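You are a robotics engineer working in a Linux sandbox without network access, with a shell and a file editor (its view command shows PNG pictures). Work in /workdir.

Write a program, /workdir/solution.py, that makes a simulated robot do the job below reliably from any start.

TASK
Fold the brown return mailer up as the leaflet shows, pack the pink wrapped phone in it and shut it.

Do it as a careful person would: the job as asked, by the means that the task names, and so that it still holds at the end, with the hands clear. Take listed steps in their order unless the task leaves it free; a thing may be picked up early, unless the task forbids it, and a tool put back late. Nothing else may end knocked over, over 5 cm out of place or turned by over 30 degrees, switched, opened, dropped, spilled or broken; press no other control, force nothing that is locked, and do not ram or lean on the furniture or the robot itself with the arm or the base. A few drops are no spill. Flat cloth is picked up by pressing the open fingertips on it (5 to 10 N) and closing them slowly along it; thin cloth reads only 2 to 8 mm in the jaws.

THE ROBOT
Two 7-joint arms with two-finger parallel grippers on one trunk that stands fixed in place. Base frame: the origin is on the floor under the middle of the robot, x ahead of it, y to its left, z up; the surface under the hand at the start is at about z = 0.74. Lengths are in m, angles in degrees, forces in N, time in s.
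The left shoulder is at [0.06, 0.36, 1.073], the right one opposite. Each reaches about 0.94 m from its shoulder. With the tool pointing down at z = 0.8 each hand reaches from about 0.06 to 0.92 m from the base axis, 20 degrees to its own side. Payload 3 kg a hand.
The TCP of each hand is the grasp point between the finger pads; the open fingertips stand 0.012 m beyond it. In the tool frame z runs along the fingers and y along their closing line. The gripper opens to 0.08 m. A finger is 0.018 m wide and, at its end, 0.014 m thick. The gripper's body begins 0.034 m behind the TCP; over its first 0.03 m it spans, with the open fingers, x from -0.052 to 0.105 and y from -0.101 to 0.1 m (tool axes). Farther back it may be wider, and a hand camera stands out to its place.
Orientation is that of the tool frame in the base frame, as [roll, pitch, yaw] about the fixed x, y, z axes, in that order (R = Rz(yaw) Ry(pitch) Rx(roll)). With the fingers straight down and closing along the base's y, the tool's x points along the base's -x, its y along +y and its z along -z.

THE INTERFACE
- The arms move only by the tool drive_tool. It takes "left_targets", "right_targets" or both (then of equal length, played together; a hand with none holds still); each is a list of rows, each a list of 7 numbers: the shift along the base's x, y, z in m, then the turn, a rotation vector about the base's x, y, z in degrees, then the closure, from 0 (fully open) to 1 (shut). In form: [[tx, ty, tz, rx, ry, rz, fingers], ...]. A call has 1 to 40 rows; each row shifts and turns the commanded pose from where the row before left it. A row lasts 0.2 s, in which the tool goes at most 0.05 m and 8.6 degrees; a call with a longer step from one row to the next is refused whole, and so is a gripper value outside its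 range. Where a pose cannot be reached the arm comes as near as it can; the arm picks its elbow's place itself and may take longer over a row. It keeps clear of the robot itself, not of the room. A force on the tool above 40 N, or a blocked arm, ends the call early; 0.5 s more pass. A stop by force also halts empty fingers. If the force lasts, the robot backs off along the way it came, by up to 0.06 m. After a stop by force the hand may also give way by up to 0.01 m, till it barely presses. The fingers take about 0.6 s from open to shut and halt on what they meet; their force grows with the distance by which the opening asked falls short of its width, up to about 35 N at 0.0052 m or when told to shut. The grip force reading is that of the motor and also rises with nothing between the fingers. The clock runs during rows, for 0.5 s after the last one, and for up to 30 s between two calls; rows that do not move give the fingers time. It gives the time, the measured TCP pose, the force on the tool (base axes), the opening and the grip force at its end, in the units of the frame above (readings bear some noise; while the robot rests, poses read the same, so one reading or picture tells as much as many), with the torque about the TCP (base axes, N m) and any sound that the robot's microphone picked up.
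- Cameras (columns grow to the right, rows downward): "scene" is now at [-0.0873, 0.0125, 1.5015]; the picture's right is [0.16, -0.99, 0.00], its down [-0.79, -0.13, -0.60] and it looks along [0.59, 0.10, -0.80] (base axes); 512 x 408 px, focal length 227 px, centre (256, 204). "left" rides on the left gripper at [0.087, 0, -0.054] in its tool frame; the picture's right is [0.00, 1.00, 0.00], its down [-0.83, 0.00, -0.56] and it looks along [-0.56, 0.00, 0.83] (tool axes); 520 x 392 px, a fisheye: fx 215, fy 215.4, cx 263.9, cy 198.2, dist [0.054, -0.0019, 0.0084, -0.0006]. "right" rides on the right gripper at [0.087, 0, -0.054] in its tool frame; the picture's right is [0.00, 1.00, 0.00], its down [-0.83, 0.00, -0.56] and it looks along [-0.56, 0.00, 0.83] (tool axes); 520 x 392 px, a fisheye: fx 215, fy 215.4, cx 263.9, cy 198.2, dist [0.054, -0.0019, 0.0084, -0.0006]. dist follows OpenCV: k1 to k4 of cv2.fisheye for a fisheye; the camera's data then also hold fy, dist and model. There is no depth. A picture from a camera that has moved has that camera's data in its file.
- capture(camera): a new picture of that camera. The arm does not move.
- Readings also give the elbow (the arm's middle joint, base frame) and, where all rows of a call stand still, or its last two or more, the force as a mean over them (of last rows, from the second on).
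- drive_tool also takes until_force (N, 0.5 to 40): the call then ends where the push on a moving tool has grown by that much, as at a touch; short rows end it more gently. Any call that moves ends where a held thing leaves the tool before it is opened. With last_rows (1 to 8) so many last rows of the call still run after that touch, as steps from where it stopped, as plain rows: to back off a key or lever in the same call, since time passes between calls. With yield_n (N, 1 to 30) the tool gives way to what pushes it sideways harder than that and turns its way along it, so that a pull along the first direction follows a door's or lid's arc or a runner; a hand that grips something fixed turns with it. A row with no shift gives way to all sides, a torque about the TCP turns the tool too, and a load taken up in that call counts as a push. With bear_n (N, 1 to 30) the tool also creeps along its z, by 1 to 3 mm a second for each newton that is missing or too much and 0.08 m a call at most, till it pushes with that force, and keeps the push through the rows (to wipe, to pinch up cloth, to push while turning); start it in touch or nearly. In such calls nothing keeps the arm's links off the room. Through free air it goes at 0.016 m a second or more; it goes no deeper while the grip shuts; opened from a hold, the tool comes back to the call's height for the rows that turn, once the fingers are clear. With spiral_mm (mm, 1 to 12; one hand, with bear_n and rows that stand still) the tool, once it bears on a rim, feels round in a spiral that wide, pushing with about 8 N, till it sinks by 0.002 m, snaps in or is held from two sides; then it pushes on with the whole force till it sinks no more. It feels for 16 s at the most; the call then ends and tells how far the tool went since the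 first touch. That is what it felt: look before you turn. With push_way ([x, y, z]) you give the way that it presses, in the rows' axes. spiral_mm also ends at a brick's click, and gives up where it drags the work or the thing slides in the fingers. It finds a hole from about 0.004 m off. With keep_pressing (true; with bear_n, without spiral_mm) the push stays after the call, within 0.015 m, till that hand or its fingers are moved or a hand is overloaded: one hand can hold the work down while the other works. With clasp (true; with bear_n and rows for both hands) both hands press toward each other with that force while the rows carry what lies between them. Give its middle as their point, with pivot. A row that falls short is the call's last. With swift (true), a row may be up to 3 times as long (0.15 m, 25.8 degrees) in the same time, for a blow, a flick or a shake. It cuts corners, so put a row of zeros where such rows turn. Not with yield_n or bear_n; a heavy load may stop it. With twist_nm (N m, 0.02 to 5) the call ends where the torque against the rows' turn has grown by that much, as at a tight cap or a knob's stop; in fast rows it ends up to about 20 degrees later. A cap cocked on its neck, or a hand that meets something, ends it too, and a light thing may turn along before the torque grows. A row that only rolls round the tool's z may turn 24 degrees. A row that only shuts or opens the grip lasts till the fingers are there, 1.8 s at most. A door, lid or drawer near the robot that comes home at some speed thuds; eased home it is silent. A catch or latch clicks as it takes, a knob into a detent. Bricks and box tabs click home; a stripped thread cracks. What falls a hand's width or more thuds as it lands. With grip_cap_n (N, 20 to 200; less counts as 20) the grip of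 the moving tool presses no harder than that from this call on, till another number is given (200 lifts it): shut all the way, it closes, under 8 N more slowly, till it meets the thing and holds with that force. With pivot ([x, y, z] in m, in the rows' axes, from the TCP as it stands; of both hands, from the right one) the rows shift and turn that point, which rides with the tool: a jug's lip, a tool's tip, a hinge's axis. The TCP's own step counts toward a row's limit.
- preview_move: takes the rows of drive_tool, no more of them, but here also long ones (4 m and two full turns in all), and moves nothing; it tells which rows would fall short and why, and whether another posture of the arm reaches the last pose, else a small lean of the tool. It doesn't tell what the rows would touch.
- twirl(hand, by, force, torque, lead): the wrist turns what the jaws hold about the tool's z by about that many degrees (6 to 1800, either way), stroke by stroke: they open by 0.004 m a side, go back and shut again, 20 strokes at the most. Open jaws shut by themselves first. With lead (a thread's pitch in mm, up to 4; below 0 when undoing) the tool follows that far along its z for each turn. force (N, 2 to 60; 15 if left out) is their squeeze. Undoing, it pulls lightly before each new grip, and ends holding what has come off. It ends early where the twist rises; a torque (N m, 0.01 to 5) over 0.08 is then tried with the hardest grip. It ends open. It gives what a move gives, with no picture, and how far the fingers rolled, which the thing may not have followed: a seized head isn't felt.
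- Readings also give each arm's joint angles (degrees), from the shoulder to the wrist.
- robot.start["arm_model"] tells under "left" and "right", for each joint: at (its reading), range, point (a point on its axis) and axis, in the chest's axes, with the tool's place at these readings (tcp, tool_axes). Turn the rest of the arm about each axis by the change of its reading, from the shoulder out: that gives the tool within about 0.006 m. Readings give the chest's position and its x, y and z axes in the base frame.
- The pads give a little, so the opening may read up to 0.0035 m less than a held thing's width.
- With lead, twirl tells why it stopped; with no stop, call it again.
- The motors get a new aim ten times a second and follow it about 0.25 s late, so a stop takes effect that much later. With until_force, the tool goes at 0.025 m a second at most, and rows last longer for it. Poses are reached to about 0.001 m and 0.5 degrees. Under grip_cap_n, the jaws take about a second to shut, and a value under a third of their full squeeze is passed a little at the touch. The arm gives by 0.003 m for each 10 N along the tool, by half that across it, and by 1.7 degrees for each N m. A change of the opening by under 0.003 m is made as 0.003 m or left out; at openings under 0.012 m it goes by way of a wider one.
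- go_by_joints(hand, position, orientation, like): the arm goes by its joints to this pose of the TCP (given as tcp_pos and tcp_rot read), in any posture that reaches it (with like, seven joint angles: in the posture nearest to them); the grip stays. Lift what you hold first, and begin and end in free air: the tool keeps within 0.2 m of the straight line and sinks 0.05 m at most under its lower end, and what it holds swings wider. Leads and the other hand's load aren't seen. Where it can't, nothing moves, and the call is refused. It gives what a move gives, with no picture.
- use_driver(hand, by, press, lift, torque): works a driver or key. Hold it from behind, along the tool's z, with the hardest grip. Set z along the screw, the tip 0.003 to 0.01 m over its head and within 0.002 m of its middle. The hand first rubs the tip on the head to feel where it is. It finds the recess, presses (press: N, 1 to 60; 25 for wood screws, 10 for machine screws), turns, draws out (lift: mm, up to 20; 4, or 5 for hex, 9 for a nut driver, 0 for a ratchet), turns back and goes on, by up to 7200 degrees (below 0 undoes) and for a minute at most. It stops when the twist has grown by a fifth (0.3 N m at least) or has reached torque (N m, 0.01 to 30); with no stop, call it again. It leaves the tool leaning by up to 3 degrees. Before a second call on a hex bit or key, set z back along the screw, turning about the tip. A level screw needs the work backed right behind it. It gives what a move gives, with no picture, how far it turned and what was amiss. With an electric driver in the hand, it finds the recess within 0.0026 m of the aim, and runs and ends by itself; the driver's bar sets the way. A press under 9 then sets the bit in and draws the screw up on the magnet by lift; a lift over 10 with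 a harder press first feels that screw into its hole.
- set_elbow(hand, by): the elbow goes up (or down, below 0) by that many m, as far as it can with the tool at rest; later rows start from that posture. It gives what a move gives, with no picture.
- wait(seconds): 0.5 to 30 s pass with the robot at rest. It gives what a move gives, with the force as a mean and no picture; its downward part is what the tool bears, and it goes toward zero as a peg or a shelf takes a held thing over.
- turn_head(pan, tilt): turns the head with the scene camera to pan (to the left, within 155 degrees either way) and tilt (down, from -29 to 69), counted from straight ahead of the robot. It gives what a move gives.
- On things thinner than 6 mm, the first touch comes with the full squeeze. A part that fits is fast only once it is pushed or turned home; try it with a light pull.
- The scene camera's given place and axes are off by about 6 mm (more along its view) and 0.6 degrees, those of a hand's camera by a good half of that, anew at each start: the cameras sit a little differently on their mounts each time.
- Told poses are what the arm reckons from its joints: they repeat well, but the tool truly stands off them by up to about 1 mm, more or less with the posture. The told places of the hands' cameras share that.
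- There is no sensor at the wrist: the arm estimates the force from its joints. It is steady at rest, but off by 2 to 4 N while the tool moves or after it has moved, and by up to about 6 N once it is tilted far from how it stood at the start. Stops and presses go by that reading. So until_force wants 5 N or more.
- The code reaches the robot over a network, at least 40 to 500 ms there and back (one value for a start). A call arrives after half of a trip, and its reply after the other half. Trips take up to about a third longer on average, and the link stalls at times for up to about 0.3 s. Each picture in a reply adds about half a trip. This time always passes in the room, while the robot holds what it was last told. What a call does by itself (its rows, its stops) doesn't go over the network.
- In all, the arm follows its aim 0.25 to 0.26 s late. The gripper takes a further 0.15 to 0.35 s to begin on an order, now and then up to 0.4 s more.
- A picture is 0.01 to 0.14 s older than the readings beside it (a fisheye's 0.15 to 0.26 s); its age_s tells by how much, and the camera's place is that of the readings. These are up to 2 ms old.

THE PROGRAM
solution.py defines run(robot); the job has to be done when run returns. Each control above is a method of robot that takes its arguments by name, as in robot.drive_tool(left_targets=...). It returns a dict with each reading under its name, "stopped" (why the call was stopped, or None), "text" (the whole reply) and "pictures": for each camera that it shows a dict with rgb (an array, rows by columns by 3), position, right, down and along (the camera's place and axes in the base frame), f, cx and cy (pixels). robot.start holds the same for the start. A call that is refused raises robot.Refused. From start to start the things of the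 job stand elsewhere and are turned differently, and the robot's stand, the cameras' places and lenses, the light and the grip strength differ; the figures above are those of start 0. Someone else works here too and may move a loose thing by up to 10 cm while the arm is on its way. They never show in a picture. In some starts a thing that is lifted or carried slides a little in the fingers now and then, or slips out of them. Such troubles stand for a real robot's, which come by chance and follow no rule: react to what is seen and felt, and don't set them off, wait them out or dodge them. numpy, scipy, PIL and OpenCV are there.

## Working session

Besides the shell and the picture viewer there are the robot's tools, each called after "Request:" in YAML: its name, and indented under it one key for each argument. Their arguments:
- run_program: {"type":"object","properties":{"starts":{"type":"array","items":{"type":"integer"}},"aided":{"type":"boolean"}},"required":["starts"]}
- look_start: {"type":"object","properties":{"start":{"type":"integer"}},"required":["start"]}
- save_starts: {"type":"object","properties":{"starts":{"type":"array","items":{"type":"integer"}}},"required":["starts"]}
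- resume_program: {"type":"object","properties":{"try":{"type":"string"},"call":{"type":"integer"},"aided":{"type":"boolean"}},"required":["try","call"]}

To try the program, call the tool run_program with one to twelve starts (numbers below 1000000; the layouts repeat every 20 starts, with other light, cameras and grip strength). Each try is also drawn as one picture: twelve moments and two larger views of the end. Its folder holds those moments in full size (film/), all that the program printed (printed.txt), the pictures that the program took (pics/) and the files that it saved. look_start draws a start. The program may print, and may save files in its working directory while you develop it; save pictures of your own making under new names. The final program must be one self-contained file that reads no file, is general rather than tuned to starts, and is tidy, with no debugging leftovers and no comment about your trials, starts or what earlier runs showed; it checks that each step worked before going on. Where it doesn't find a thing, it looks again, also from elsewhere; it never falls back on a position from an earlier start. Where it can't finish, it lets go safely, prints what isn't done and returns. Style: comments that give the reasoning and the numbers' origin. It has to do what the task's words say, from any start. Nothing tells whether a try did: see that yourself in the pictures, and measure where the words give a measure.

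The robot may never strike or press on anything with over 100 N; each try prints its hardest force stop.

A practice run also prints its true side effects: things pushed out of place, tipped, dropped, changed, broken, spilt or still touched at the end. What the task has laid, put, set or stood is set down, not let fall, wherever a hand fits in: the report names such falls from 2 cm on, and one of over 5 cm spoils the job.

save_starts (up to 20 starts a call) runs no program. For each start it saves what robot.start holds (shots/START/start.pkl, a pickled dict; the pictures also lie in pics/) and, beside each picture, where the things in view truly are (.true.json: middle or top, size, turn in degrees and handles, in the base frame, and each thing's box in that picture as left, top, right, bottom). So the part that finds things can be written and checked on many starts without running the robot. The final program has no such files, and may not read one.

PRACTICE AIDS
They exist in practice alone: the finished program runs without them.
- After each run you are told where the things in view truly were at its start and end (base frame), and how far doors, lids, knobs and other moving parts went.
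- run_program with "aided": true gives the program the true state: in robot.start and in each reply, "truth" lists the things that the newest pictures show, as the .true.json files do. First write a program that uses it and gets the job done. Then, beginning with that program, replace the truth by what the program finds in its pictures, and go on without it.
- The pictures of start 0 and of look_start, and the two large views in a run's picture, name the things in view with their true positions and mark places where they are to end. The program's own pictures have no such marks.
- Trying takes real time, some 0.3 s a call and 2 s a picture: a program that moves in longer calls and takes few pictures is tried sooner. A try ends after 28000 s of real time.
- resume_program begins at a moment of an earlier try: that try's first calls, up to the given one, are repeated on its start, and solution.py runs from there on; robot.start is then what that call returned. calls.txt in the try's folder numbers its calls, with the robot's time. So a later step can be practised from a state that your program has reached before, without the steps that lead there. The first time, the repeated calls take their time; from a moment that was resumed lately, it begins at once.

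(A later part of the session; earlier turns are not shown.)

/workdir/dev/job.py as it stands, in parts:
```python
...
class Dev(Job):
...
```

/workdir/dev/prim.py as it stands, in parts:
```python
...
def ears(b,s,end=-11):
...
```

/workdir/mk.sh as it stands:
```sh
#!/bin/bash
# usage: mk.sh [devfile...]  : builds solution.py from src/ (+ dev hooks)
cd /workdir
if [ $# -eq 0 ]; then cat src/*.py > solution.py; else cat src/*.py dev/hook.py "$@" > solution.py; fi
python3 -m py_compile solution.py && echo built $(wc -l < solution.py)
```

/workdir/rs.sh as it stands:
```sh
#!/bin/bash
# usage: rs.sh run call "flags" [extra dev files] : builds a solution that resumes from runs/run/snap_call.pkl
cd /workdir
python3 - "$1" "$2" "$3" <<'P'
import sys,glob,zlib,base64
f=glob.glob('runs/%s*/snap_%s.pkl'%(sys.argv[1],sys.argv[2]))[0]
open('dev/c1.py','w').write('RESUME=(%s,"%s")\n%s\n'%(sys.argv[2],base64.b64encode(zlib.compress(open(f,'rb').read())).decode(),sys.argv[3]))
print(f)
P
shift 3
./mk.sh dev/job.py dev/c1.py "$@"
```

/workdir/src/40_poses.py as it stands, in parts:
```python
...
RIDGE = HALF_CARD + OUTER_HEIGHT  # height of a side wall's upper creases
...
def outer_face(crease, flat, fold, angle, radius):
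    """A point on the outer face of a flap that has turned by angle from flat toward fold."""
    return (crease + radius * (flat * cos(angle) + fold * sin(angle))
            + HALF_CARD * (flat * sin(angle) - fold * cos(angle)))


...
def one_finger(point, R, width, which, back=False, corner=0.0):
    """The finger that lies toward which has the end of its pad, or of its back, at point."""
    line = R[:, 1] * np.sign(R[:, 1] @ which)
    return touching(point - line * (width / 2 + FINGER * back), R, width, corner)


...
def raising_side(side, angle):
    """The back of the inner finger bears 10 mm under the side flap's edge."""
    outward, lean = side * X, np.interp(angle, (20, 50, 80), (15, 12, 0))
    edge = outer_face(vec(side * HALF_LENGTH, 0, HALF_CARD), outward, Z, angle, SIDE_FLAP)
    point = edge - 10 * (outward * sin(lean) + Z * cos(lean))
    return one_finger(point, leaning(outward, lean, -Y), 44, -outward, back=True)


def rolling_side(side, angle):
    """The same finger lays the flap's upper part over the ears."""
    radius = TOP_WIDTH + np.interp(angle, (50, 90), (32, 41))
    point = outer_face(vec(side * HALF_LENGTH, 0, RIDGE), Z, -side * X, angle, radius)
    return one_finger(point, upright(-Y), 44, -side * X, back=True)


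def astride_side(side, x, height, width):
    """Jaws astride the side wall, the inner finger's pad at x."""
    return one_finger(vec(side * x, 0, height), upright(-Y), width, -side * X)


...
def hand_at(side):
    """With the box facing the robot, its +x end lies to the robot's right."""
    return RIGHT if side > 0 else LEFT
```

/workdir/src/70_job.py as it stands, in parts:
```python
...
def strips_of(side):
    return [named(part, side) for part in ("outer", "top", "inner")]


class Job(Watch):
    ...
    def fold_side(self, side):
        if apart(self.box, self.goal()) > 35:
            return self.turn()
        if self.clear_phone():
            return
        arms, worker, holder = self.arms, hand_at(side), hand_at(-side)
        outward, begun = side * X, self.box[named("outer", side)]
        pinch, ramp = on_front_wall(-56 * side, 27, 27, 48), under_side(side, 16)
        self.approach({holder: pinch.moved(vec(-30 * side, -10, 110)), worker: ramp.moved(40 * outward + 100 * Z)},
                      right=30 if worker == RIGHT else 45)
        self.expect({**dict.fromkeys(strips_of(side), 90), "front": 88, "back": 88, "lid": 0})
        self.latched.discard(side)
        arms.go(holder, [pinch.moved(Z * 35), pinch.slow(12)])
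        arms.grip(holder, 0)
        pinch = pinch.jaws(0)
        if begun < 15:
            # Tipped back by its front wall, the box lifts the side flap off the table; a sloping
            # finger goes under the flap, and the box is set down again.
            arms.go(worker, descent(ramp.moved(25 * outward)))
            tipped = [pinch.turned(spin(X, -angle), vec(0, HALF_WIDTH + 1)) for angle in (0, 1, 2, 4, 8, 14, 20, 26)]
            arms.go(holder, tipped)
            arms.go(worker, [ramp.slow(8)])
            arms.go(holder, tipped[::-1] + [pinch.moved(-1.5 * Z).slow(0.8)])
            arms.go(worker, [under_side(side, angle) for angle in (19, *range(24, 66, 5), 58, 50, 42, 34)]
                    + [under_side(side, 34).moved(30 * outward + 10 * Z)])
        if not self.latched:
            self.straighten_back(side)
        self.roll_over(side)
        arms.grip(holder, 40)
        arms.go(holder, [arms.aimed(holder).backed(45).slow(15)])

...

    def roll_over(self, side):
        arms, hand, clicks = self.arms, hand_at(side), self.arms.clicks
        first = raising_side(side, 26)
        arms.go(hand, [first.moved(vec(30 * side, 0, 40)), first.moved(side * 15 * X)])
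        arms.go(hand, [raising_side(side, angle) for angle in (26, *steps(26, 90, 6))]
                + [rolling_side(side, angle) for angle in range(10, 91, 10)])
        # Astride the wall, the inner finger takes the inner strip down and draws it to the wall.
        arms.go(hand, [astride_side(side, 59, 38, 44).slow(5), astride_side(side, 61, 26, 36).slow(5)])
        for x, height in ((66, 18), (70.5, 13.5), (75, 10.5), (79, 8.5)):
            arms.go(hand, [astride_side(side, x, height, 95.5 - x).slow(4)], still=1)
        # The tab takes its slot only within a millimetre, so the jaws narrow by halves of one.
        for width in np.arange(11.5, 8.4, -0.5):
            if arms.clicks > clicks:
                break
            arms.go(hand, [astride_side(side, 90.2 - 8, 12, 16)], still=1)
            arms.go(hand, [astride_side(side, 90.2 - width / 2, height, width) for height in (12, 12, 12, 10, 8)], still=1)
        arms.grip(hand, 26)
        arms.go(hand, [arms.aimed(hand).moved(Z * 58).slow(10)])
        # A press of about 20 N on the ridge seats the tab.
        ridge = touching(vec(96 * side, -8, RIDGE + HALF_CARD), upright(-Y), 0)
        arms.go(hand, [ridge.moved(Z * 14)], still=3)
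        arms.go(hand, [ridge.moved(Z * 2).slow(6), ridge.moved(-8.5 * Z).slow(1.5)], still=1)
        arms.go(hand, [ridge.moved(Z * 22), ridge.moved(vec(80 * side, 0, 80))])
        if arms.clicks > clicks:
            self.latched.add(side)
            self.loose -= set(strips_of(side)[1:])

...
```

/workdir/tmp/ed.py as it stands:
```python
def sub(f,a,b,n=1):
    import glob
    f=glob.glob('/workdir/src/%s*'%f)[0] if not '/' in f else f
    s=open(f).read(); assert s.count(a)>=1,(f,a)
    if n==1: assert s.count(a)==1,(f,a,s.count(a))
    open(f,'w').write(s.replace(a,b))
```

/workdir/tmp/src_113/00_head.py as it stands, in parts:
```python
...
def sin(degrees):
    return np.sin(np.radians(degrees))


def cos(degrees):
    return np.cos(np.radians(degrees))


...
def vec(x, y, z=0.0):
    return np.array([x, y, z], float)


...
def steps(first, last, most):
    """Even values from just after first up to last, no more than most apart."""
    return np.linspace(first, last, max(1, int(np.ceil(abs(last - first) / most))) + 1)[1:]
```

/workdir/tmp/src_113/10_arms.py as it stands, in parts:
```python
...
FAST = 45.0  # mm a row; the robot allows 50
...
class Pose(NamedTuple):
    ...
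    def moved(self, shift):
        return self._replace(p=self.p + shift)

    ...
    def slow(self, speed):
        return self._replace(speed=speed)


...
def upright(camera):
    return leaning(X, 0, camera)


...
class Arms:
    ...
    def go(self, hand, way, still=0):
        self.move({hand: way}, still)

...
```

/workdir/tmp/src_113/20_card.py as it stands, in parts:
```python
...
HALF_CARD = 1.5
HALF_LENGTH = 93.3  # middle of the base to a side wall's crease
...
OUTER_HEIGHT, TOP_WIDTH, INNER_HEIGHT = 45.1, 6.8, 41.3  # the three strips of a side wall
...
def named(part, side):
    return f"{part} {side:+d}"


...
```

Request:
resume_program:
  try: "118_start2007"
  call: 336
  aided: true

```text
start 2007: the program ran to its end; ended at 919 s after 100 calls; force stops 4, the hardest at 49 N; side effects: none; picture: runs/120_start2007/film.png
truly, at the start (base frame, m): brown return mailer middle [0.462, 0.134, 0.741], turned -22.0 degrees; pink wrapped phone middle [0.508, -0.071, 0.751], turned 84.0 degrees; brown return mailer inside top [0.463, 0.137, 0.743], turned -22.0 degrees; brown return mailer tuck flap middle [0.541, 0.333, 0.741], turned to -0.0 degrees (shut 90.0, open 0.0); brown return mailer lid middle [0.516, 0.27, 0.741], turned to -0.0 degrees (shut 90.0, open 0.0); brown return mailer left lid wing middle [0.426, 0.307, 0.741], turned to 0.0 degrees (shut 90.0, open 0.0); brown return mailer right lid wing middle [0.607, 0.235, 0.741], turned to 0.0 degrees (shut 90.0, open 0.0); brown return mailer back wall middle [0.489, 0.203, 0.741], turned to -0.0 degrees (shut 90.0, open 0.0); leaflet middle [0.765, 0.195, 0.873], turned -97.0 degrees; brown return mailer left back ear middle [0.385, 0.243, 0.741], turned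 to 0.0 degrees (shut 90.0, open 0.0); brown return mailer right back ear middle [0.592, 0.16, 0.741], turned to 0.0 degrees (shut 90.0, open 0.0); tape dispenser middle [0.86, -0.18, 0.776], turned -98.0 degrees; red front shell middle [0.514, -0.268, 0.751], turned -90.0 degrees; brown return mailer right front ear middle [0.539, 0.025, 0.741], turned to -0.0 degrees (shut 90.0, open 0.0); brown return mailer right inner wall middle [0.617, 0.072, 0.741], turned to 0.0 degrees (shut 90.0, open 0.0); brown return mailer right wall top middle [0.593, 0.081, 0.741], turned to 0.0 degrees (shut 90.0, open 0.0)
truly, at the end (base frame, m): brown return mailer middle [0.478, 0.136, 0.741], turned -90.0 degrees; pink wrapped phone middle [0.666, -0.088, 0.751], turned 90.0 degrees; brown return mailer inside top [0.482, 0.136, 0.743], turned -90.0 degrees; brown return mailer right lid wing middle [0.532, 0.038, 0.838], turned to -0.3 degrees (shut 90.0, open 0.0); brown return mailer left lid wing middle [0.533, 0.233, 0.838], turned to -0.5 degrees (shut 90.0, open 0.0); brown return mailer left inner wall middle [0.479, 0.246, 0.798], turned to 10.0 degrees (shut 90.0, open 0.0); brown return mailer tuck flap middle [0.535, 0.136, 0.905], turned to 0.7 degrees (shut 90.0, open 0.0); brown return mailer right wall top middle [0.478, 0.046, 0.786], turned to 92.1 degrees (shut 90.0, open 0.0); brown return mailer left wall top middle [0.479, 0.26, 0.776], turned to 68.9 degrees (shut 90.0, open 0.0); brown return mailer lid middle [0.533, 0.136, 0.836], turned to -1.5 degrees (shut 90.0, open 0.0); brown return mailer right outer wall middle [0.478, 0.042, 0.764], turned to 89.3 degrees (shut 90.0, open 0.0); brown return mailer right inner wall middle [0.478, 0.049, 0.765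], turned to 86.9 degrees (shut 90.0, open 0.0); brown return mailer left back ear middle [0.509, 0.228, 0.763], turned to 84.8 degrees (shut 90.0, open 0.0); brown return mailer left outer wall middle [0.479, 0.245, 0.757], turned to 44.8 degrees (shut 90.0, open 0.0); brown return mailer left front ear middle [0.449, 0.227, 0.763], turned to 88.3 degrees (shut 90.0, open 0.0); brown return mailer back wall middle [0.53, 0.136, 0.764], turned to 89.2 degrees (shut 90.0, open 0.0)
truly, parts that move: brown return mailer tuck flap turns from 90 (shut) to 0 (open) degrees: -0 at the start, -0 to 0.7 on the way, 0.7 at the end; brown return mailer lid turns from 90 (shut) to 0 (open) degrees: -0 at the start, -1.5 to -0 on the way, -1.5 at the end; brown return mailer left lid wing turns from 90 (shut) to 0 (open) degrees: 0 at the start, -0.5 to 0 on the way, -0.5 at the end; brown return mailer right lid wing turns from 90 (shut) to 0 (open) degrees: 0 at the start, -0.3 to 0 on the way, -0.3 at the end; brown return mailer back wall turns from 90 (shut) to 0 (open) degrees: -0 at the start, -0 to 89.2 on the way, 89.2 at the end; brown return mailer left back ear turns from 90 (shut) to 0 (open) degrees: 0 at the start, 0 to 84.8 on the way, 84.8 at the end; brown return mailer right back ear turns from 90 (shut) to 0 (open) degrees: 0 at the start, 0 to 0 on the way, 0 at the end; brown return mailer right front ear turns from 90 (shut) to 0 (open) degrees: -0 at the start, -0 to -0 on the way, -0 at the end
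 0:n342 476,140,-90   Ltop=90/71 Linn=90/105;Trying again to roll the side walls over: stopped in row 6 (left hand): the force on the tool passed its limit at 49 N (the readings are from after the stop); the commanded pose is now the measured one
 9:n364 477,139,-90   Ltop=-15/66 Linn=92/10;Trying again to roll the side walls over: stopped in row 6 (left hand): the force on the tool passed its limit at 46 N (the readings are from after the stop); the commanded pose is now the measured one
 9:n389 477,138,-90   Ltop=9/67 Linn=72/10;Trying again to roll the side walls over: stopped in row 6 (left hand): the force on the tool passed its limit at 47 N (the readings are from after the stop); the commanded pose is now the measured one
 9:n412 478,137,-90   Ltop=8/68 Linn=74/10;Trying again to roll the side walls over: stopped in row 6 (left hand): the force on the tool passed its limit at 46 N (the readings are from after the stop); the commanded pose is now the measured one
 9:n436 478,136,-90   Ltop=68/69;NOT DONE roll the side walls over it does not work after several tries
```

```bash
cd /workdir; python3 tmp/lg.py 120_start2007 0 28 | grep -v go_b | cut -c1-230; echo; python3 tmp/lg.py 118_start2007 305 336 | grep -v go_b | cut -c1-200
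```

```text
0 star 721 l:-160,15,220 F-1,-1,0 w80 r:159,15,222 F-3,-2,0 w80  Ltop=71 Rtop=92 Lout=89 Linn=105 Rout=89 Rinn=87 bwall=88 fwall=88 | 477,140,-90 taken
3 driv 727 l:-160,13,220 F1,-1,0 w80 r:159,13,222 F-2,-2,0 w80  | 477,140,-90
7 driv 732 l:-232,-23,220 F0,-2,0 w0 r:90,-64,221 F-2,-3,0 w48  | 477,140,-90
9 driv 735 l:-232,-24,122 F-2,-0,2 w0 r:90,-64,150 F-2,-0,-0 w48  | 477,140,-90
13 driv 740 l:-233,-23,122 F-1,-1,1 w0 r:59,-53,40 F-2,0,2 w48  | 477,140,-90
14 driv 742 l:-232,-22,122 F-1,-1,1 w0 r:60,-52,39 F-2,1,2 w3  | 476,141,-90
15 driv 746 l:-230,-1,34 F-0,-1,2 w44 r:60,-52,39 F-3,-1,-0 w3  | 476,140,-90
16 driv 751 l:-82,-0,60 F0,0,1 w44 r:60,-52,39 F-2,-2,3 w3  Linn=62 Ltop=57 Lout=51 | 476,140,-90
17 driv 753 l:-85,0,54 F0,-1,3 w36 r:60,-53,40 F-2,0,2 w3  Linn=11 Ltop=106 Lout=45 Lfear=86 | 478,139,-90 stopped in row 6 (left hand): the force on the tool passed its limit at 49 N (the readings are from after the stop); the co
18 driv 756 l:-86,1,55 F1,1,1 w49 r:60,-52,40 F-2,-0,1 w3  Linn=17 Ltop=96 Lout=40 | 477,139,-90
19 driv 759 l:-83,-1,218 F1,-1,1 w49 r:59,-52,40 F-2,-1,1 w3  Linn=10 Lout=47 Ltop=66 | 477,139,-90
20 driv 761 l:-83,-0,218 F1,-1,2 w49 r:59,-52,40 F-2,-1,1 w17  | 477,139,-90
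21 driv 764 l:-83,-0,218 F0,0,1 w49 r:85,-54,220 F-2,-3,1 w17  | 477,139,-90
24 driv 770 l:-123,8,220 F1,-1,0 w80 r:122,-21,220 F-2,-1,-2 w80  | 477,139,-90
25 driv 772 l:-162,14,220 F-1,-0,-1 w80 r:158,13,219 F-2,-2,-0 w80  | 477,139,-90

305 driv 656 l:-231,-21,122 F-1,-1,0 w0 r:61,-53,37 F-3,-2,1 w48  Rinn=89 Rtop=90 fwall=88 Rout=89 bwall=88 Lfear=89 Lbear=86 | 478,140,-90
306 driv 658 l:-231,-20,122 F-1,-1,0 w0 r:61,-52,38 F-3,-2,1 w3  | 477,140,-90
307 driv 661 l:-217,-20,22 F-1,-2,1 w0 r:61,-52,38 F-0,-1,1 w3  | 477,140,-90
308 driv 664 l:-216,-27,22 F-1,-3,0 w0 r:62,-32,81 F-2,-1,-1 w3  | 484,141,-90
309 driv 665 l:-193,-27,22 F-5,-1,0 w0 r:62,-31,80 F2,-2,-1 w3  Lout=2 | 484,140,-90
310 driv 668 l:-192,-23,22 F-3,-1,0 w0 r:61,-53,38 F1,-0,4 w3  Linn=5 Ltop=6 Lout=11 | 479,140,-90
311 driv 672 l:-208,-20,57 F-1,-0,-0 w0 r:62,-52,38 F-1,-1,5 w3  Linn=1 Ltop=1 Lout=24 | 477,141,-90
312 driv 676 l:-227,3,34 F-0,-2,1 w44 r:62,-52,38 F-1,-3,6 w3  | 476,141,-90
313 driv 681 l:-82,2,61 F-1,-2,3 w44 r:61,-52,38 F0,1,7 w3  Ltop=81 Linn=10 Lout=91 Lbear=90 | 477,139,-90
314 driv 683 l:-77,1,38 F2,-2,3 w36 r:61,-52,38 F-2,-0,5 w3  Linn=27 Ltop=99 lid=-2 | 477,140,-90
315 driv 685 l:-80,1,32 F-1,-1,7 w30 r:61,-52,38 F-1,-0,5 w3  Linn=43 | 477,140,-90
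316 driv 687 l:-83,1,27 F-2,-3,9 w24 r:61,-52,38 F-1,-1,6 w3  Linn=56 | 477,140,-90
317 driv 689 l:-84,1,26 F1,-3,13 w23  Linn=59 | 477,140,-90
318 driv 691 l:-85,2,26 F1,-3,20 w19  Linn=80 Ltop=84 | 477,140,-90
319 driv 692 l:-87,1,26 F6,-2,6 w18 r:62,-52,38 F-2,-1,6 w3  Linn=82 Lout=88 | 477,141,-90
320 driv 694 l:-90,1,24 F2,-2,-2 w11 r:61,-52,38 F-0,-1,1 w3  Linn=99 Ltop=80 | 477,140,-90 heard: click stopped in row 2 (left hand): the held thing left the tool; the commanded pose is now the measu
321 driv 696 l:-90,1,21 F1,-1,1 w11  | 477,140,-90
322 driv 697 l:-90,1,20 F1,-2,-0 w26 r:61,-52,38 F-1,-0,1 w3  | 477,140,-90
323 driv 699 l:-90,2,79 F1,0,1 w26 r:62,-52,38 F-2,-1,1 w3  | 477,141,-90
324 driv 701 l:-95,-7,74 F2,-1,2 w0 r:62,-52,38 F-1,-2,2 w3  | 477,141,-90
325 driv 704 l:-95,-7,60 F-1,-6,23 w0 r:61,-52,38 F-2,0,0 w3  Ltop=91 Lout=90 Linn=88 | 477,140,-90
326 driv 706 l:-175,-6,141 F-1,0,0 w0 r:62,-52,38 F-2,-2,0 w3  | 477,141,-90
327 driv 708 r:62,-52,38 F-2,-2,-0 w40  | 477,141,-90
328 driv 710 l:-176,-6,141 F-1,-1,0 w0 r:83,-54,78 F-3,-1,-1 w40  | 477,141,-90
331 driv 715 l:-176,-6,220 F0,-2,1 w0 r:82,-54,222 F-1,-1,0 w40  | 477,141,-90
332 driv 717 l:-167,5,220 F1,0,1 w80 r:122,-20,222 F-1,-3,1 w80  | 477,141,-90
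333 driv 720 l:-159,15,219 F2,-1,1 w80 r:161,15,221 F-4,-3,0 w80  | 477,141,-90
```

View /workdir/runs/120_start2007/film.png

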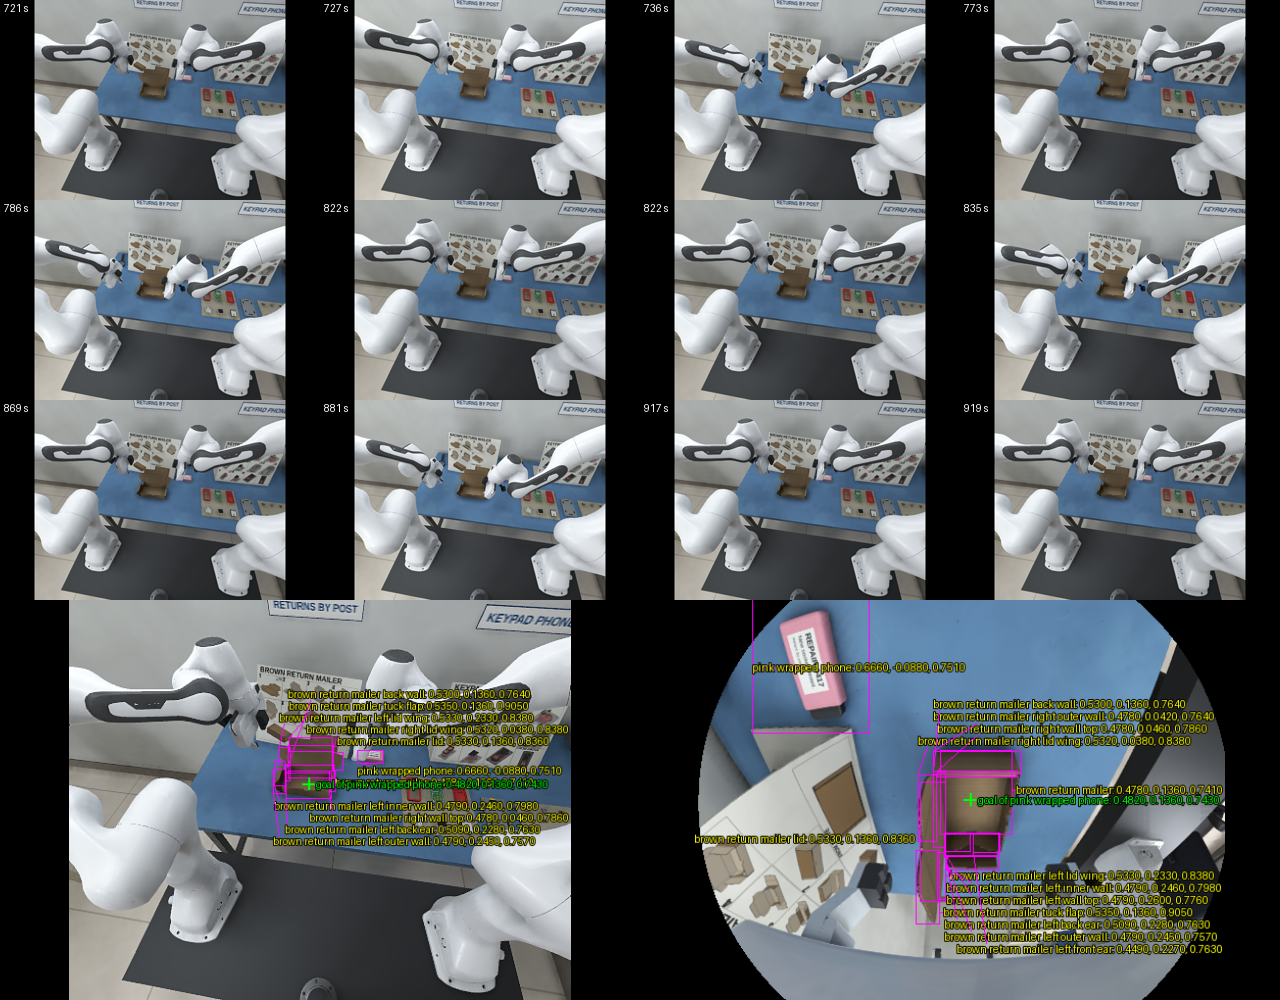

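```bash
cd /workdir; cp -r src tmp/src_120; cat > /tmp/e.py <<'E'
exec(open('/workdir/tmp/ed.py').read())
sub('40','''def rolling_side(side, angle):
    """The same finger lays the flap's upper part over the ears."""
    radius = TOP_WIDTH + np.interp(angle, (50, 90), (32, 41))
    point = outer_face(vec(side * HALF_LENGTH, 0, RIDGE), Z, -side * X, angle, radius)
    return one_finger(point, upright(-Y), 44, -side * X, back=True)
''','''def rolling_side(side, angle, wall=90):
    """The same finger lays the flap's upper part over the ears; wall is the lower part's angle."""
    ridge = vec(side * (HALF_LENGTH + OUTER_HEIGHT * cos(wall)), 0, HALF_CARD + OUTER_HEIGHT * sin(wall))
    point = outer_face(ridge, side * X, Z, wall + angle, TOP_WIDTH + np.interp(angle, (50, 90), (32, 41)))
    return one_finger(point, upright(-Y), 44, -side * X, back=True)
''')
sub('70','''        outward, begun = side * X, self.box[named("outer", side)]
''','''        outward, (begun, *curl) = side * X, (self.box[strip] for strip in strips_of(side))
''')
sub('70','''        self.latched.discard(side)
''','')
sub('70','''        self.roll_over(side)
''','''        self.roll_over(side, begun, min(sum(curl), 76))
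''')
sub('70','''    def roll_over(self, side):
        arms, hand, clicks = self.arms, hand_at(side), self.arms.clicks
        first = raising_side(side, 26)
        arms.go(hand, [first.moved(vec(30 * side, 0, 40)), first.moved(side * 15 * X)])
        arms.go(hand, [raising_side(side, angle) for angle in (26, *steps(26, 90, 6))]
                + [rolling_side(side, angle) for angle in range(10, 91, 10)])
''','''    def roll_over(self, side, begun, curl):
        """A flap that has been rolled before, and has sprung back, keeps a curl of up to 76 degrees."""
        arms, hand, clicks = self.arms, hand_at(side), self.arms.clicks
        if curl < 35:
            curl, sweep = 0, [raising_side(side, angle) for angle in (26, *steps(26, 90, 6))]
        else:
            sweep = [rolling_side(side, curl, angle) for angle in steps(min(begun, 45) - 25, 90, 6)]
        arms.go(hand, [sweep[0].moved(vec(30 * side, 0, 40)), sweep[0].moved(side * 15 * X)])
        arms.go(hand, sweep + [rolling_side(side, angle) for angle in steps(curl, 90, 10)])
''')
E
python3 /tmp/e.py; sed -n 1,75p src/20_card.py; cat > dev/unl.py <<'E'

_rest=Dev.restore
def restore(self,d):
    _rest(self,d); self.latched.discard(-1); self.loose|=set(strips_of(-1))
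Dev.restore=restore
E
./rs.sh 118_start2007 336 "STOP=9; RELOOK=True" dev/unl.py
```

```text
# ---------------------------------------------------------------------------------------------
# The mailer and the hands as shapes
# ---------------------------------------------------------------------------------------------

# Sizes of the blank, measured in rectified pictures of it. The creases lie at mid thickness.
HALF_CARD = 1.5
HALF_LENGTH = 93.3  # middle of the base to a side wall's crease
HALF_WIDTH = 51.5  # middle of the base to the front or back wall's crease
FRONT_HEIGHT = 44.0
BACK_HEIGHT = 45.0
EAR_CREASE, EAR_LENGTH = 90.0, 46.0
OUTER_HEIGHT, TOP_WIDTH, INNER_HEIGHT = 45.1, 6.8, 41.3  # the three strips of a side wall
SIDE_FLAP = OUTER_HEIGHT + TOP_WIDTH + INNER_HEIGHT
LID_DEPTH = 99.8
WING_CREASE = 82.0
TUCK_DEPTH, TUCK_HALF_WIDTH = 39.0, 76.0
LID_FLAP = BACK_HEIGHT + LID_DEPTH + TUCK_DEPTH
TUCK_CREASE = HALF_WIDTH + BACK_HEIGHT + LID_DEPTH  # in the flat blank
SIDES = (1, -1)


class Panel(NamedTuple):
    """Its plane has u along its crease and v away from it; way turns the parent's axes to these."""

    parent: str
    crease: tuple
    way: float
    outline: list


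def named(part, side):
    return f"{part} {side:+d}"


def mirrored(half):
    return half + [(-u, v) for u, v in reversed(half)]


def make_panels():
    def strip(half, depth):
        return mirrored([(half, 0), (half, depth)])

    # The blank can rock about its back crease, so base and back wall are each hinged to the table.
    panels = {
        "base": Panel(None, (0, HALF_WIDTH), 180, strip(HALF_LENGTH, 2 * HALF_WIDTH)),
        "front": Panel("base", (0, 2 * HALF_WIDTH), 0, mirrored(
            [(EAR_CREASE, 0), (EAR_CREASE, FRONT_HEIGHT), (11, FRONT_HEIGHT), (7, 37), (2, 34)])),
        "back": Panel(None, (0, HALF_WIDTH), 0, strip(EAR_CREASE, BACK_HEIGHT)),
        "lid": Panel("back", (0, BACK_HEIGHT), 0, strip(WING_CREASE, LID_DEPTH)),
        "tuck": Panel("lid", (0, LID_DEPTH), 0, mirrored(
            [(TUCK_HALF_WIDTH, 0), (TUCK_HALF_WIDTH, 17), (73, 28), (65, 36), (54, TUCK_DEPTH)])),
    }
    ear = [(1.6, 0), (42.6, 0), (42.6, 22), (28, EAR_LENGTH), (1.6, EAR_LENGTH)]
    wing = [(1, 0), (93, 0), (81, 34), (42, 34), (20, 23), (8, 13)]
    inner = mirrored([(48, 0), (46, INNER_HEIGHT), (10, INNER_HEIGHT), (9, 46)])
    for s in SIDES:
        outer, top = named("outer", s), named("top", s)
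        panels.update({
            outer: Panel("base", (-s * HALF_LENGTH, HALF_WIDTH), 90 * s, strip(51, OUTER_HEIGHT)),
            top: Panel(outer, (0, OUTER_HEIGHT), 0, strip(50, TOP_WIDTH)),
            named("inner", s): Panel(top, (0, TOP_WIDTH), 0, inner),
            named("front ear", s): Panel("front", (-s * EAR_CREASE, 0), 90 * s, [(s * u, v) for u, v in ear]),
            named("back ear", s): Panel("back", (s * EAR_CREASE, 0), -90 * s, [(-s * u, v) for u, v in ear]),
            named("wing", s): Panel("lid", (s * WING_CREASE, 0), -90 * s, [(-s * u, v) for u, v in wing]),
        })
    return panels


PANELS = make_panels()
CREASES = list(PANELS)  # each goes by the name of the panel that it turns


def lineage(name):
    return [name] + lineage(PANELS[name].parent) if name else []

runs/118_start2007/snap_336.pkl
built 2180
```

Request:
resume_program:
  try: "118_start2007"
  call: 336
  aided: true

```text
start 2007: the program ran to its end; ended at 914 s after 100 calls; force stops 4, the hardest at 49 N; side effects: none; picture: runs/121_start2007/film.png
truly, at the start (base frame, m): brown return mailer middle [0.462, 0.134, 0.741], turned -22.0 degrees; pink wrapped phone middle [0.508, -0.071, 0.751], turned 84.0 degrees; brown return mailer inside top [0.463, 0.137, 0.743], turned -22.0 degrees; brown return mailer tuck flap middle [0.541, 0.333, 0.741], turned to -0.0 degrees (shut 90.0, open 0.0); brown return mailer lid middle [0.516, 0.27, 0.741], turned to -0.0 degrees (shut 90.0, open 0.0); brown return mailer left lid wing middle [0.426, 0.307, 0.741], turned to 0.0 degrees (shut 90.0, open 0.0); brown return mailer right lid wing middle [0.607, 0.235, 0.741], turned to 0.0 degrees (shut 90.0, open 0.0); brown return mailer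 back wall middle [0.489, 0.203, 0.741], turned to -0.0 degrees (shut 90.0, open 0.0); leaflet middle [0.765, 0.195, 0.873], turned -97.0 degrees; brown return mailer left back ear middle [0.385, 0.243, 0.741], turned to 0.0 degrees (shut 90.0, open 0.0); brown return mailer right back ear middle [0.592, 0.16, 0.741], turned to 0.0 degrees (shut 90.0, open 0.0); tape dispenser middle [0.86, -0.18, 0.776], turned -98.0 degrees; red front shell middle [0.514, -0.268, 0.751], turned -90.0 degrees; brown return mailer right front ear middle [0.539, 0.025, 0.741], turned to -0.0 degrees (shut 90.0, open 0.0); brown return mailer right inner wall middle [0.617, 0.072, 0.741], turned to 0.0 degrees (shut 90.0, open 0.0); brown return mailer right wall top middle [0.593, 0.081, 0.741], turned to 0.0 degrees (shut 90.0, open 0.0)
truly, at the end (base frame, m): brown return mailer middle [0.476, 0.138, 0.741], turned -90.0 degrees; pink wrapped phone middle [0.666, -0.088, 0.751], turned 90.0 degrees; brown return mailer inside top [0.48, 0.138, 0.743], turned -90.0 degrees; brown return mailer right lid wing middle [0.531, 0.041, 0.838], turned to -0.3 degrees (shut 90.0, open 0.0); brown return mailer left lid wing middle [0.532, 0.236, 0.838], turned to -0.5 degrees (shut 90.0, open 0.0); brown return mailer left inner wall middle [0.477, 0.243, 0.8], turned to 6.5 degrees (shut 90.0, open 0.0); brown return mailer tuck flap middle [0.534, 0.138, 0.905], turned to 0.7 degrees (shut 90.0, open 0.0); brown return mailer left wall top middle [0.477, 0.258, 0.78], turned to 69.6 degrees (shut 90.0, open 0.0); brown return mailer right wall top middle [0.476, 0.048, 0.786], turned to 92.1 degrees (shut 90.0, open 0.0); brown return mailer lid middle [0.531, 0.138, 0.836], turned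 to -1.4 degrees (shut 90.0, open 0.0); brown return mailer right outer wall middle [0.476, 0.045, 0.764], turned to 89.3 degrees (shut 90.0, open 0.0); brown return mailer left outer wall middle [0.477, 0.246, 0.759], turned to 51.6 degrees (shut 90.0, open 0.0); brown return mailer left back ear middle [0.507, 0.23, 0.763], turned to 85.8 degrees (shut 90.0, open 0.0); brown return mailer right inner wall middle [0.476, 0.052, 0.765], turned to 86.9 degrees (shut 90.0, open 0.0); brown return mailer left front ear middle [0.446, 0.228, 0.763], turned to 89.9 degrees (shut 90.0, open 0.0); brown return mailer back wall middle [0.528, 0.138, 0.764], turned to 88.8 degrees (shut 90.0, open 0.0)
truly, parts that move: brown return mailer tuck flap turns from 90 (shut) to 0 (open) degrees: -0 at the start, -0 to 0.7 on the way, 0.7 at the end; brown return mailer lid turns from 90 (shut) to 0 (open) degrees: -0 at the start, -2.3 to -0 on the way, -1.4 at the end; brown return mailer left lid wing turns from 90 (shut) to 0 (open) degrees: 0 at the start, -0.5 to 0 on the way, -0.5 at the end; brown return mailer right lid wing turns from 90 (shut) to 0 (open) degrees: 0 at the start, -0.3 to 0 on the way, -0.3 at the end; brown return mailer back wall turns from 90 (shut) to 0 (open) degrees: -0 at the start, -0 to 88.9 on the way, 88.8 at the end; brown return mailer left back ear turns from 90 (shut) to 0 (open) degrees: 0 at the start, 0 to 87.2 on the way, 85.8 at the end; brown return mailer right back ear turns from 90 (shut) to 0 (open) degrees: 0 at the start, 0 to 0 on the way, 0 at the end; brown return mailer right front ear turns from 90 (shut) to 0 (open) degrees: -0 at the start, -0 to -0 on the way, -0 at the end
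 0:n342 476,141,-90   Linn=90/105;Trying again to roll the side walls over: stopped in row 6 (left hand): the force on the tool passed its limit at 47 N (the readings are from after the stop); the commanded pose is now the measured one
 9:n363 477,140,-90   Ltop=10/60 Linn=77/23;Trying again to roll the side walls over: stopped in row 5 (left hand): the force on the tool passed its limit at 41 N (the readings are from after the stop); the commanded pose is now the measured one
 9:n388 477,141,-90   Ltop=2/60 Linn=74/23;Trying again to roll the side walls over: stopped in row 6 (left hand): the force on the tool passed its limit at 47 N (the readings are from after the stop); the commanded pose is now the measured one
 9:n412 477,139,-90   Ltop=-16/70 Linn=84/6;Trying again to roll the side walls over: stopped in row 6 (left hand): the force on the tool passed its limit at 49 N (the readings are from after the stop); the commanded pose is now the measured one
 9:n436 477,139,-90   Ltop=-20/70 Linn=88/6;NOT DONE roll the side walls over it does not work after several tries
```

```bash
cd /workdir; python3 tmp/lg.py 121_start2007 0 70 | grep -v go_b | cut -c1-200; diff -r src tmp/src_120
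```

```text
0 star 721 l:-160,15,220 F-1,-1,0 w80 r:159,15,222 F-3,-2,0 w80  Ltop=71 Rtop=92 Lout=89 Linn=105 Rout=89 Rinn=87 bwall=88 fwall=88 | 477,140,-90 taken
3 driv 727 l:-161,13,220 F1,-1,1 w80 r:159,13,222 F-4,-3,1 w80  | 477,140,-90
7 driv 732 l:-232,-23,220 F0,-1,2 w0 r:90,-64,222 F-2,-3,1 w48  | 477,140,-90
9 driv 736 l:-233,-23,122 F-2,-0,2 w0 r:90,-64,150 F-1,-1,0 w48  | 477,140,-90
13 driv 740 l:-233,-23,122 F0,-0,1 w0 r:59,-53,40 F-3,-1,2 w48  | 477,140,-90
14 driv 742 l:-232,-22,122 F0,-0,1 w0 r:61,-52,40 F-4,-2,2 w3  | 476,141,-90
15 driv 746 l:-177,-0,77 F-0,-1,2 w44 r:61,-52,40 F-2,-1,3 w3  | 476,141,-90
16 driv 750 l:-81,-0,60 F-1,1,3 w44 r:61,-52,40 F-2,-2,3 w3  Linn=62 Ltop=57 Lout=51 | 476,141,-90
17 driv 752 l:-84,1,56 F-1,-1,10 w36 r:60,-52,40 F-2,-1,0 w3  Linn=23 Ltop=96 Lout=46 | 476,140,-90 stopped in row 6 (left hand): the force on the tool passed its limit at 47 N (the readings are from 
18 driv 754 l:-84,0,56 F0,-1,3 w50 r:61,-52,40 F-3,-2,0 w3  Linn=29 Ltop=85 Lout=40 | 477,140,-90
19 driv 758 l:-82,-0,217 F1,1,0 w50 r:60,-52,40 F-2,0,-1 w3  Linn=23 Lout=46 Ltop=60 | 477,140,-90
20 driv 760 l:-82,-0,217 F0,0,1 w50 r:60,-52,40 F-2,-0,-1 w17  | 477,140,-90
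21 driv 763 l:-82,-0,217 F-0,1,1 w50 r:86,-54,220 F-3,-1,-1 w17  | 477,140,-90
23 driv 767 l:-122,7,220 F2,-1,1 w80 r:122,-19,220 F-2,-2,-1 w80  | 477,140,-90
24 driv 770 l:-161,15,220 F1,-1,1 w80 r:159,15,220 F-4,-2,-0 w80  | 477,140,-90
30 driv 778 l:-231,-24,220 F-2,-0,-0 w0 r:92,-62,220 F-2,-1,0 w48  | 477,140,-90
32 driv 782 l:-232,-24,121 F-0,-2,1 w0 r:92,-61,147 F-1,-2,1 w48  | 477,140,-90
37 driv 788 l:-232,-24,121 F1,-1,0 w0 r:62,-52,38 F-3,-2,2 w48  | 477,140,-90
38 driv 790 l:-233,-19,121 F1,-1,0 w0 r:61,-52,38 F-3,-2,1 w3  | 476,140,-89
39 driv 794 l:-179,-2,77 F0,-0,2 w44 r:62,-52,38 F-3,-2,3 w3  | 476,140,-90
40 driv 797 l:-83,-0,60 F1,-0,1 w44 r:62,-51,38 F-3,-2,2 w3  Linn=35 Ltop=80 Lout=66 Lbear=87 | 476,140,-90
41 driv 799 l:-83,-0,59 F1,-2,2 w43 r:62,-51,38 F-3,-1,0 w3  Linn=27 Ltop=87 Lout=68 Lfear=90 | 476,140,-90 stopped in row 5 (left hand): the force on the tool passed its limit at 41 N (the readings a
42 driv 801 l:-84,-0,60 F0,-3,-0 w57 r:62,-51,38 F-4,-1,0 w3  Linn=25 Ltop=70 Lout=56 | 476,140,-90
43 driv 804 l:-83,2,219 F2,-2,1 w57 r:61,-52,38 F-3,-2,0 w3  Linn=23 Lout=52 | 476,140,-89
44 driv 806 r:61,-52,38 F-3,-2,-0 w17  | 476,140,-89
45 driv 810 l:-83,2,218 F1,-1,1 w57 r:86,-54,220 F-2,-1,-1 w17  Ltop=60 | 476,140,-89
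48 driv 815 l:-122,10,220 F1,-1,0 w80 r:124,-21,220 F-5,-1,0 w80  | 476,140,-89
49 driv 818 l:-161,18,219 F1,-0,0 w80 r:161,13,220 F-2,-0,2 w80  | 476,140,-89
55 driv 826 l:-232,-19,219 F-1,-1,1 w0 r:91,-63,220 F-1,-0,-1 w48  | 476,140,-89
57 driv 830 l:-233,-19,122 F-1,-1,3 w0 r:91,-62,148 F-3,-2,0 w48  | 476,140,-89
61 driv 834 l:-233,-19,122 F-1,-0,0 w0 r:61,-52,38 F-2,-1,2 w48  | 476,140,-89
62 driv 836 l:-232,-24,122 F-1,-0,0 w0 r:62,-52,38 F-2,-1,1 w3  | 477,140,-90
63 driv 840 l:-178,-1,77 F0,-0,0 w44 r:62,-52,38 F-3,-2,-0 w3  | 477,140,-90
64 driv 844 l:-83,-0,61 F1,-2,1 w44 r:62,-53,38 F-2,-1,-0 w3  Linn=28 Ltop=76 Lout=56 | 477,140,-90
65 driv 846 l:-85,0,55 F-2,-1,9 w36 r:61,-53,38 F-2,0,0 w3  Linn=0 Ltop=110 Lout=55 | 477,138,-90 stopped in row 6 (left hand): the force on the tool passed its limit at 47 N (the readings are from af
66 driv 848 l:-84,0,56 F-0,-2,4 w50 r:62,-53,38 F-1,-1,1 w3  Linn=8 Ltop=97 Lout=48 | 477,139,-90
67 driv 851 l:-82,-0,218 F1,-1,1 w50 r:62,-53,38 F-3,-3,0 w3  Linn=6 Lout=50 | 477,139,-90
68 driv 853 l:-82,-0,217 F1,-1,0 w50 r:62,-53,38 F-3,-3,0 w17  | 477,139,-90
69 driv 856 l:-82,0,217 F0,0,-0 w50 r:87,-54,220 F-2,-2,2 w17  Ltop=70 | 477,139,-90
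diff -r src/40_poses.py tmp/src_120/40_poses.py
158,161c158,161
< def rolling_side(side, angle, wall=90):
<     """The same finger lays the flap's upper part over the ears; wall is the lower part's angle."""
<     ridge = vec(side * (HALF_LENGTH + OUTER_HEIGHT * cos(wall)), 0, HALF_CARD + OUTER_HEIGHT * sin(wall))
<     point = outer_face(ridge, side * X, Z, wall + angle, TOP_WIDTH + np.interp(angle, (50, 90), (32, 41)))
---
> def rolling_side(side, angle):
>     """The same finger lays the flap's upper part over the ears."""
>     radius = TOP_WIDTH + np.interp(angle, (50, 90), (32, 41))
>     point = outer_face(vec(side * HALF_LENGTH, 0, RIDGE), Z, -side * X, angle, radius)
diff -r src/70_job.py tmp/src_120/70_job.py
320c320
<         outward, (begun, *curl) = side * X, (self.box[strip] for strip in strips_of(side))
---
>         outward, begun = side * X, self.box[named("outer", side)]
324a325
>         self.latched.discard(side)
340c341
<         self.roll_over(side, begun, min(sum(curl), 76))
---
>         self.roll_over(side)
351,352c352
<     def roll_over(self, side, begun, curl):
<         """A flap that has been rolled before, and has sprung back, keeps a curl of up to 76 degrees."""
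---
>     def roll_over(self, side):
354,359c354,357
<         if curl < 35:
<             curl, sweep = 0, [raising_side(side, angle) for angle in (26, *steps(26, 90, 6))]
<         else:
<             sweep = [rolling_side(side, curl, angle) for angle in steps(min(begun, 45) - 25, 90, 6)]
<         arms.go(hand, [sweep[0].moved(vec(30 * side, 0, 40)), sweep[0].moved(side * 15 * X)])
<         arms.go(hand, sweep + [rolling_side(side, angle) for angle in steps(curl, 90, 10)])
---
>         first = raising_side(side, 26)
>         arms.go(hand, [first.moved(vec(30 * side, 0, 40)), first.moved(side * 15 * X)])
>         arms.go(hand, [raising_side(side, angle) for angle in (26, *steps(26, 90, 6))]
>                 + [rolling_side(side, angle) for angle in range(10, 91, 10)])
```

```bash
cd /workdir; cp tmp/src_120/*.py src/; cat > /tmp/e.py <<'E'
exec(open('/workdir/tmp/ed.py').read())
sub('70','''        outward, begun = side * X, self.box[named("outer", side)]
''','''        outward, (begun, *curl) = side * X, (self.box[strip] for strip in strips_of(side))
''')
sub('70','''        self.latched.discard(side)
''','')
sub('70','''        self.roll_over(side)
''','''        self.roll_over(side, curled=sum(curl) > 45)
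''')
sub('70','''    def roll_over(self, side):
        arms, hand, clicks = self.arms, hand_at(side), self.arms.clicks
        first = raising_side(side, 26)
        arms.go(hand, [first.moved(vec(30 * side, 0, 40)), first.moved(side * 15 * X)])
        arms.go(hand, [raising_side(side, angle) for angle in (26, *steps(26, 90, 6))]
                + [rolling_side(side, angle) for angle in range(10, 91, 10)])
''','''    def roll_over(self, side, curled):
        arms, hand, clicks = self.arms, hand_at(side), self.arms.clicks
        if curled:
            # A flap that has sprung back gives way at its upper creases, so the outer finger rights it.
            sweep = [astride_side(side, *at).slow(8) for at in ((140, 70, 60), (120, 68, 60), (95, 66, 60), (80, 56, 60),
                                                                (74, 46, 60), (74, 34, 60), (70, 33, 50), (64, 33, 42))]
        else:
            sweep = [raising_side(side, angle) for angle in (26, *steps(26, 90, 6))]
            sweep += [rolling_side(side, angle) for angle in range(10, 91, 10)] + [astride_side(side, 59, 38, 44).slow(5)]
        arms.go(hand, [sweep[0].slow(FAST).moved(shift) for shift in (vec(30 * side, 0, 40), side * 15 * X)])
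        arms.go(hand, sweep)
''')
sub('70','''        arms.go(hand, [astride_side(side, 59, 38, 44).slow(5), astride_side(side, 61, 26, 36).slow(5)])
''','''        arms.go(hand, [astride_side(side, 61, 26, 36).slow(5)])
''')
E
python3 /tmp/e.py; ./rs.sh 118_start2007 336 "STOP=9; RELOOK=True; LIMIT=75" dev/unl.py
```

```text
runs/118_start2007/snap_336.pkl
built 2182
```

Request:
resume_program:
  try: "118_start2007"
  call: 336
  aided: true

```text
start 2007: the program ran to its end; ended at 864 s after 75 calls; force stops 3, the hardest at 42 N; side effects: none; picture: runs/122_start2007/film.png
truly, at the start (base frame, m): brown return mailer middle [0.462, 0.134, 0.741], turned -22.0 degrees; pink wrapped phone middle [0.508, -0.071, 0.751], turned 84.0 degrees; brown return mailer inside top [0.463, 0.137, 0.743], turned -22.0 degrees; brown return mailer tuck flap middle [0.541, 0.333, 0.741], turned to -0.0 degrees (shut 90.0, open 0.0); brown return mailer lid middle [0.516, 0.27, 0.741], turned to -0.0 degrees (shut 90.0, open 0.0); brown return mailer left lid wing middle [0.426, 0.307, 0.741], turned to 0.0 degrees (shut 90.0, open 0.0); brown return mailer right lid wing middle [0.607, 0.235, 0.741], turned to 0.0 degrees (shut 90.0, open 0.0); brown return mailer back wall middle [0.489, 0.203, 0.741], turned to -0.0 degrees (shut 90.0, open 0.0); leaflet middle [0.765, 0.195, 0.873], turned -97.0 degrees; brown return mailer left back ear middle [0.385, 0.243, 0.741], turned to 0.0 degrees (shut 90.0, open 0.0); brown return mailer right back ear middle [0.592, 0.16, 0.741], turned to 0.0 degrees (shut 90.0, open 0.0); tape dispenser middle [0.86, -0.18, 0.776], turned -98.0 degrees; red front shell middle [0.514, -0.268, 0.751],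 turned -90.0 degrees; brown return mailer right front ear middle [0.539, 0.025, 0.741], turned to -0.0 degrees (shut 90.0, open 0.0); brown return mailer right inner wall middle [0.617, 0.072, 0.741], turned to 0.0 degrees (shut 90.0, open 0.0); brown return mailer right wall top middle [0.593, 0.081, 0.741], turned to 0.0 degrees (shut 90.0, open 0.0)
truly, at the end (base frame, m): brown return mailer middle [0.476, 0.141, 0.741], turned -89.0 degrees; pink wrapped phone middle [0.666, -0.088, 0.751], turned 90.0 degrees; brown return mailer inside top [0.48, 0.141, 0.743], turned -89.0 degrees; brown return mailer tuck flap middle [0.532, 0.141, 0.905], turned to 0.7 degrees (shut 90.0, open 0.0); brown return mailer right lid wing middle [0.531, 0.044, 0.838], turned to -0.3 degrees (shut 90.0, open 0.0); brown return mailer right wall top middle [0.477, 0.05, 0.786], turned to 92.1 degrees (shut 90.0, open 0.0); brown return mailer lid middle [0.53, 0.141, 0.836], turned to -1.4 degrees (shut 90.0, open 0.0); brown return mailer left lid wing middle [0.528, 0.239, 0.838], turned to -0.6 degrees (shut 90.0, open 0.0); brown return mailer right inner wall middle [0.477, 0.054, 0.765], turned to 86.9 degrees (shut 90.0, open 0.0); brown return mailer right outer wall middle [0.477, 0.047, 0.764], turned to 89.3 degrees (shut 90.0, open 0.0); brown return mailer left wall top middle [0.474, 0.261, 0.78], turned to 52.7 degrees (shut 90.0, open 0.0); brown return mailer front wall middle [0.424, 0.14, 0.764], turned to 88.4 degrees (shut 90.0, open 0.0); brown return mailer left inner wall middle [0.475, 0.239, 0.789], turned to 61.7 degrees (shut 90.0, open 0.0); brown return mailer left outer wall middle [0.475, 0.248, 0.759], turned to 51.7 degrees (shut 90.0, open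 0.0); brown return mailer left front ear middle [0.445, 0.23, 0.763], turned to 89.9 degrees (shut 90.0, open 0.0); brown return mailer back wall middle [0.528, 0.141, 0.764], turned to 89.5 degrees (shut 90.0, open 0.0)
truly, parts that move: brown return mailer tuck flap turns from 90 (shut) to 0 (open) degrees: -0 at the start, -0 to 0.7 on the way, 0.7 at the end; brown return mailer lid turns from 90 (shut) to 0 (open) degrees: -0 at the start, -2 to -0 on the way, -1.4 at the end; brown return mailer left lid wing turns from 90 (shut) to 0 (open) degrees: 0 at the start, -0.6 to 0 on the way, -0.6 at the end; brown return mailer right lid wing turns from 90 (shut) to 0 (open) degrees: 0 at the start, -0.3 to 0 on the way, -0.3 at the end; brown return mailer back wall turns from 90 (shut) to 0 (open) degrees: -0 at the start, -0 to 89.6 on the way, 89.5 at the end; brown return mailer left back ear turns from 90 (shut) to 0 (open) degrees: 0 at the start, 0 to 95.2 on the way, 86 at the end; brown return mailer right back ear turns from 90 (shut) to 0 (open) degrees: 0 at the start, 0 to 0 on the way, 0 at the end; brown return mailer right front ear turns from 90 (shut) to 0 (open) degrees: -0 at the start, -0 to -0 on the way, -0 at the end
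 0:n342 476,140,-90   Ltop=83/71 Linn=90/105;Trying again to roll the side walls over: stopped in row 18 (left hand): the force on the tool passed its limit at 40 N (the readings are from after the stop); the commanded pose is now the measured one
 9:n363 475,141,-90   Ltop=70/50 Linn=125/62;Trying again to roll the side walls over: stopped in row 18 (left hand): the force on the tool passed its limit at 42 N (the readings are from after the stop); the commanded pose is now the measured one
 9:n386 475,141,-89   Ltop=66/53 Linn=128/62;Trying again to roll the side walls over: stopped in row 18 (left hand): the force on the tool passed its limit at 40 N (the readings are from after the stop); the commanded pose is now the measured one
 9:n408 475,141,-89   Ltop=61/53;
```

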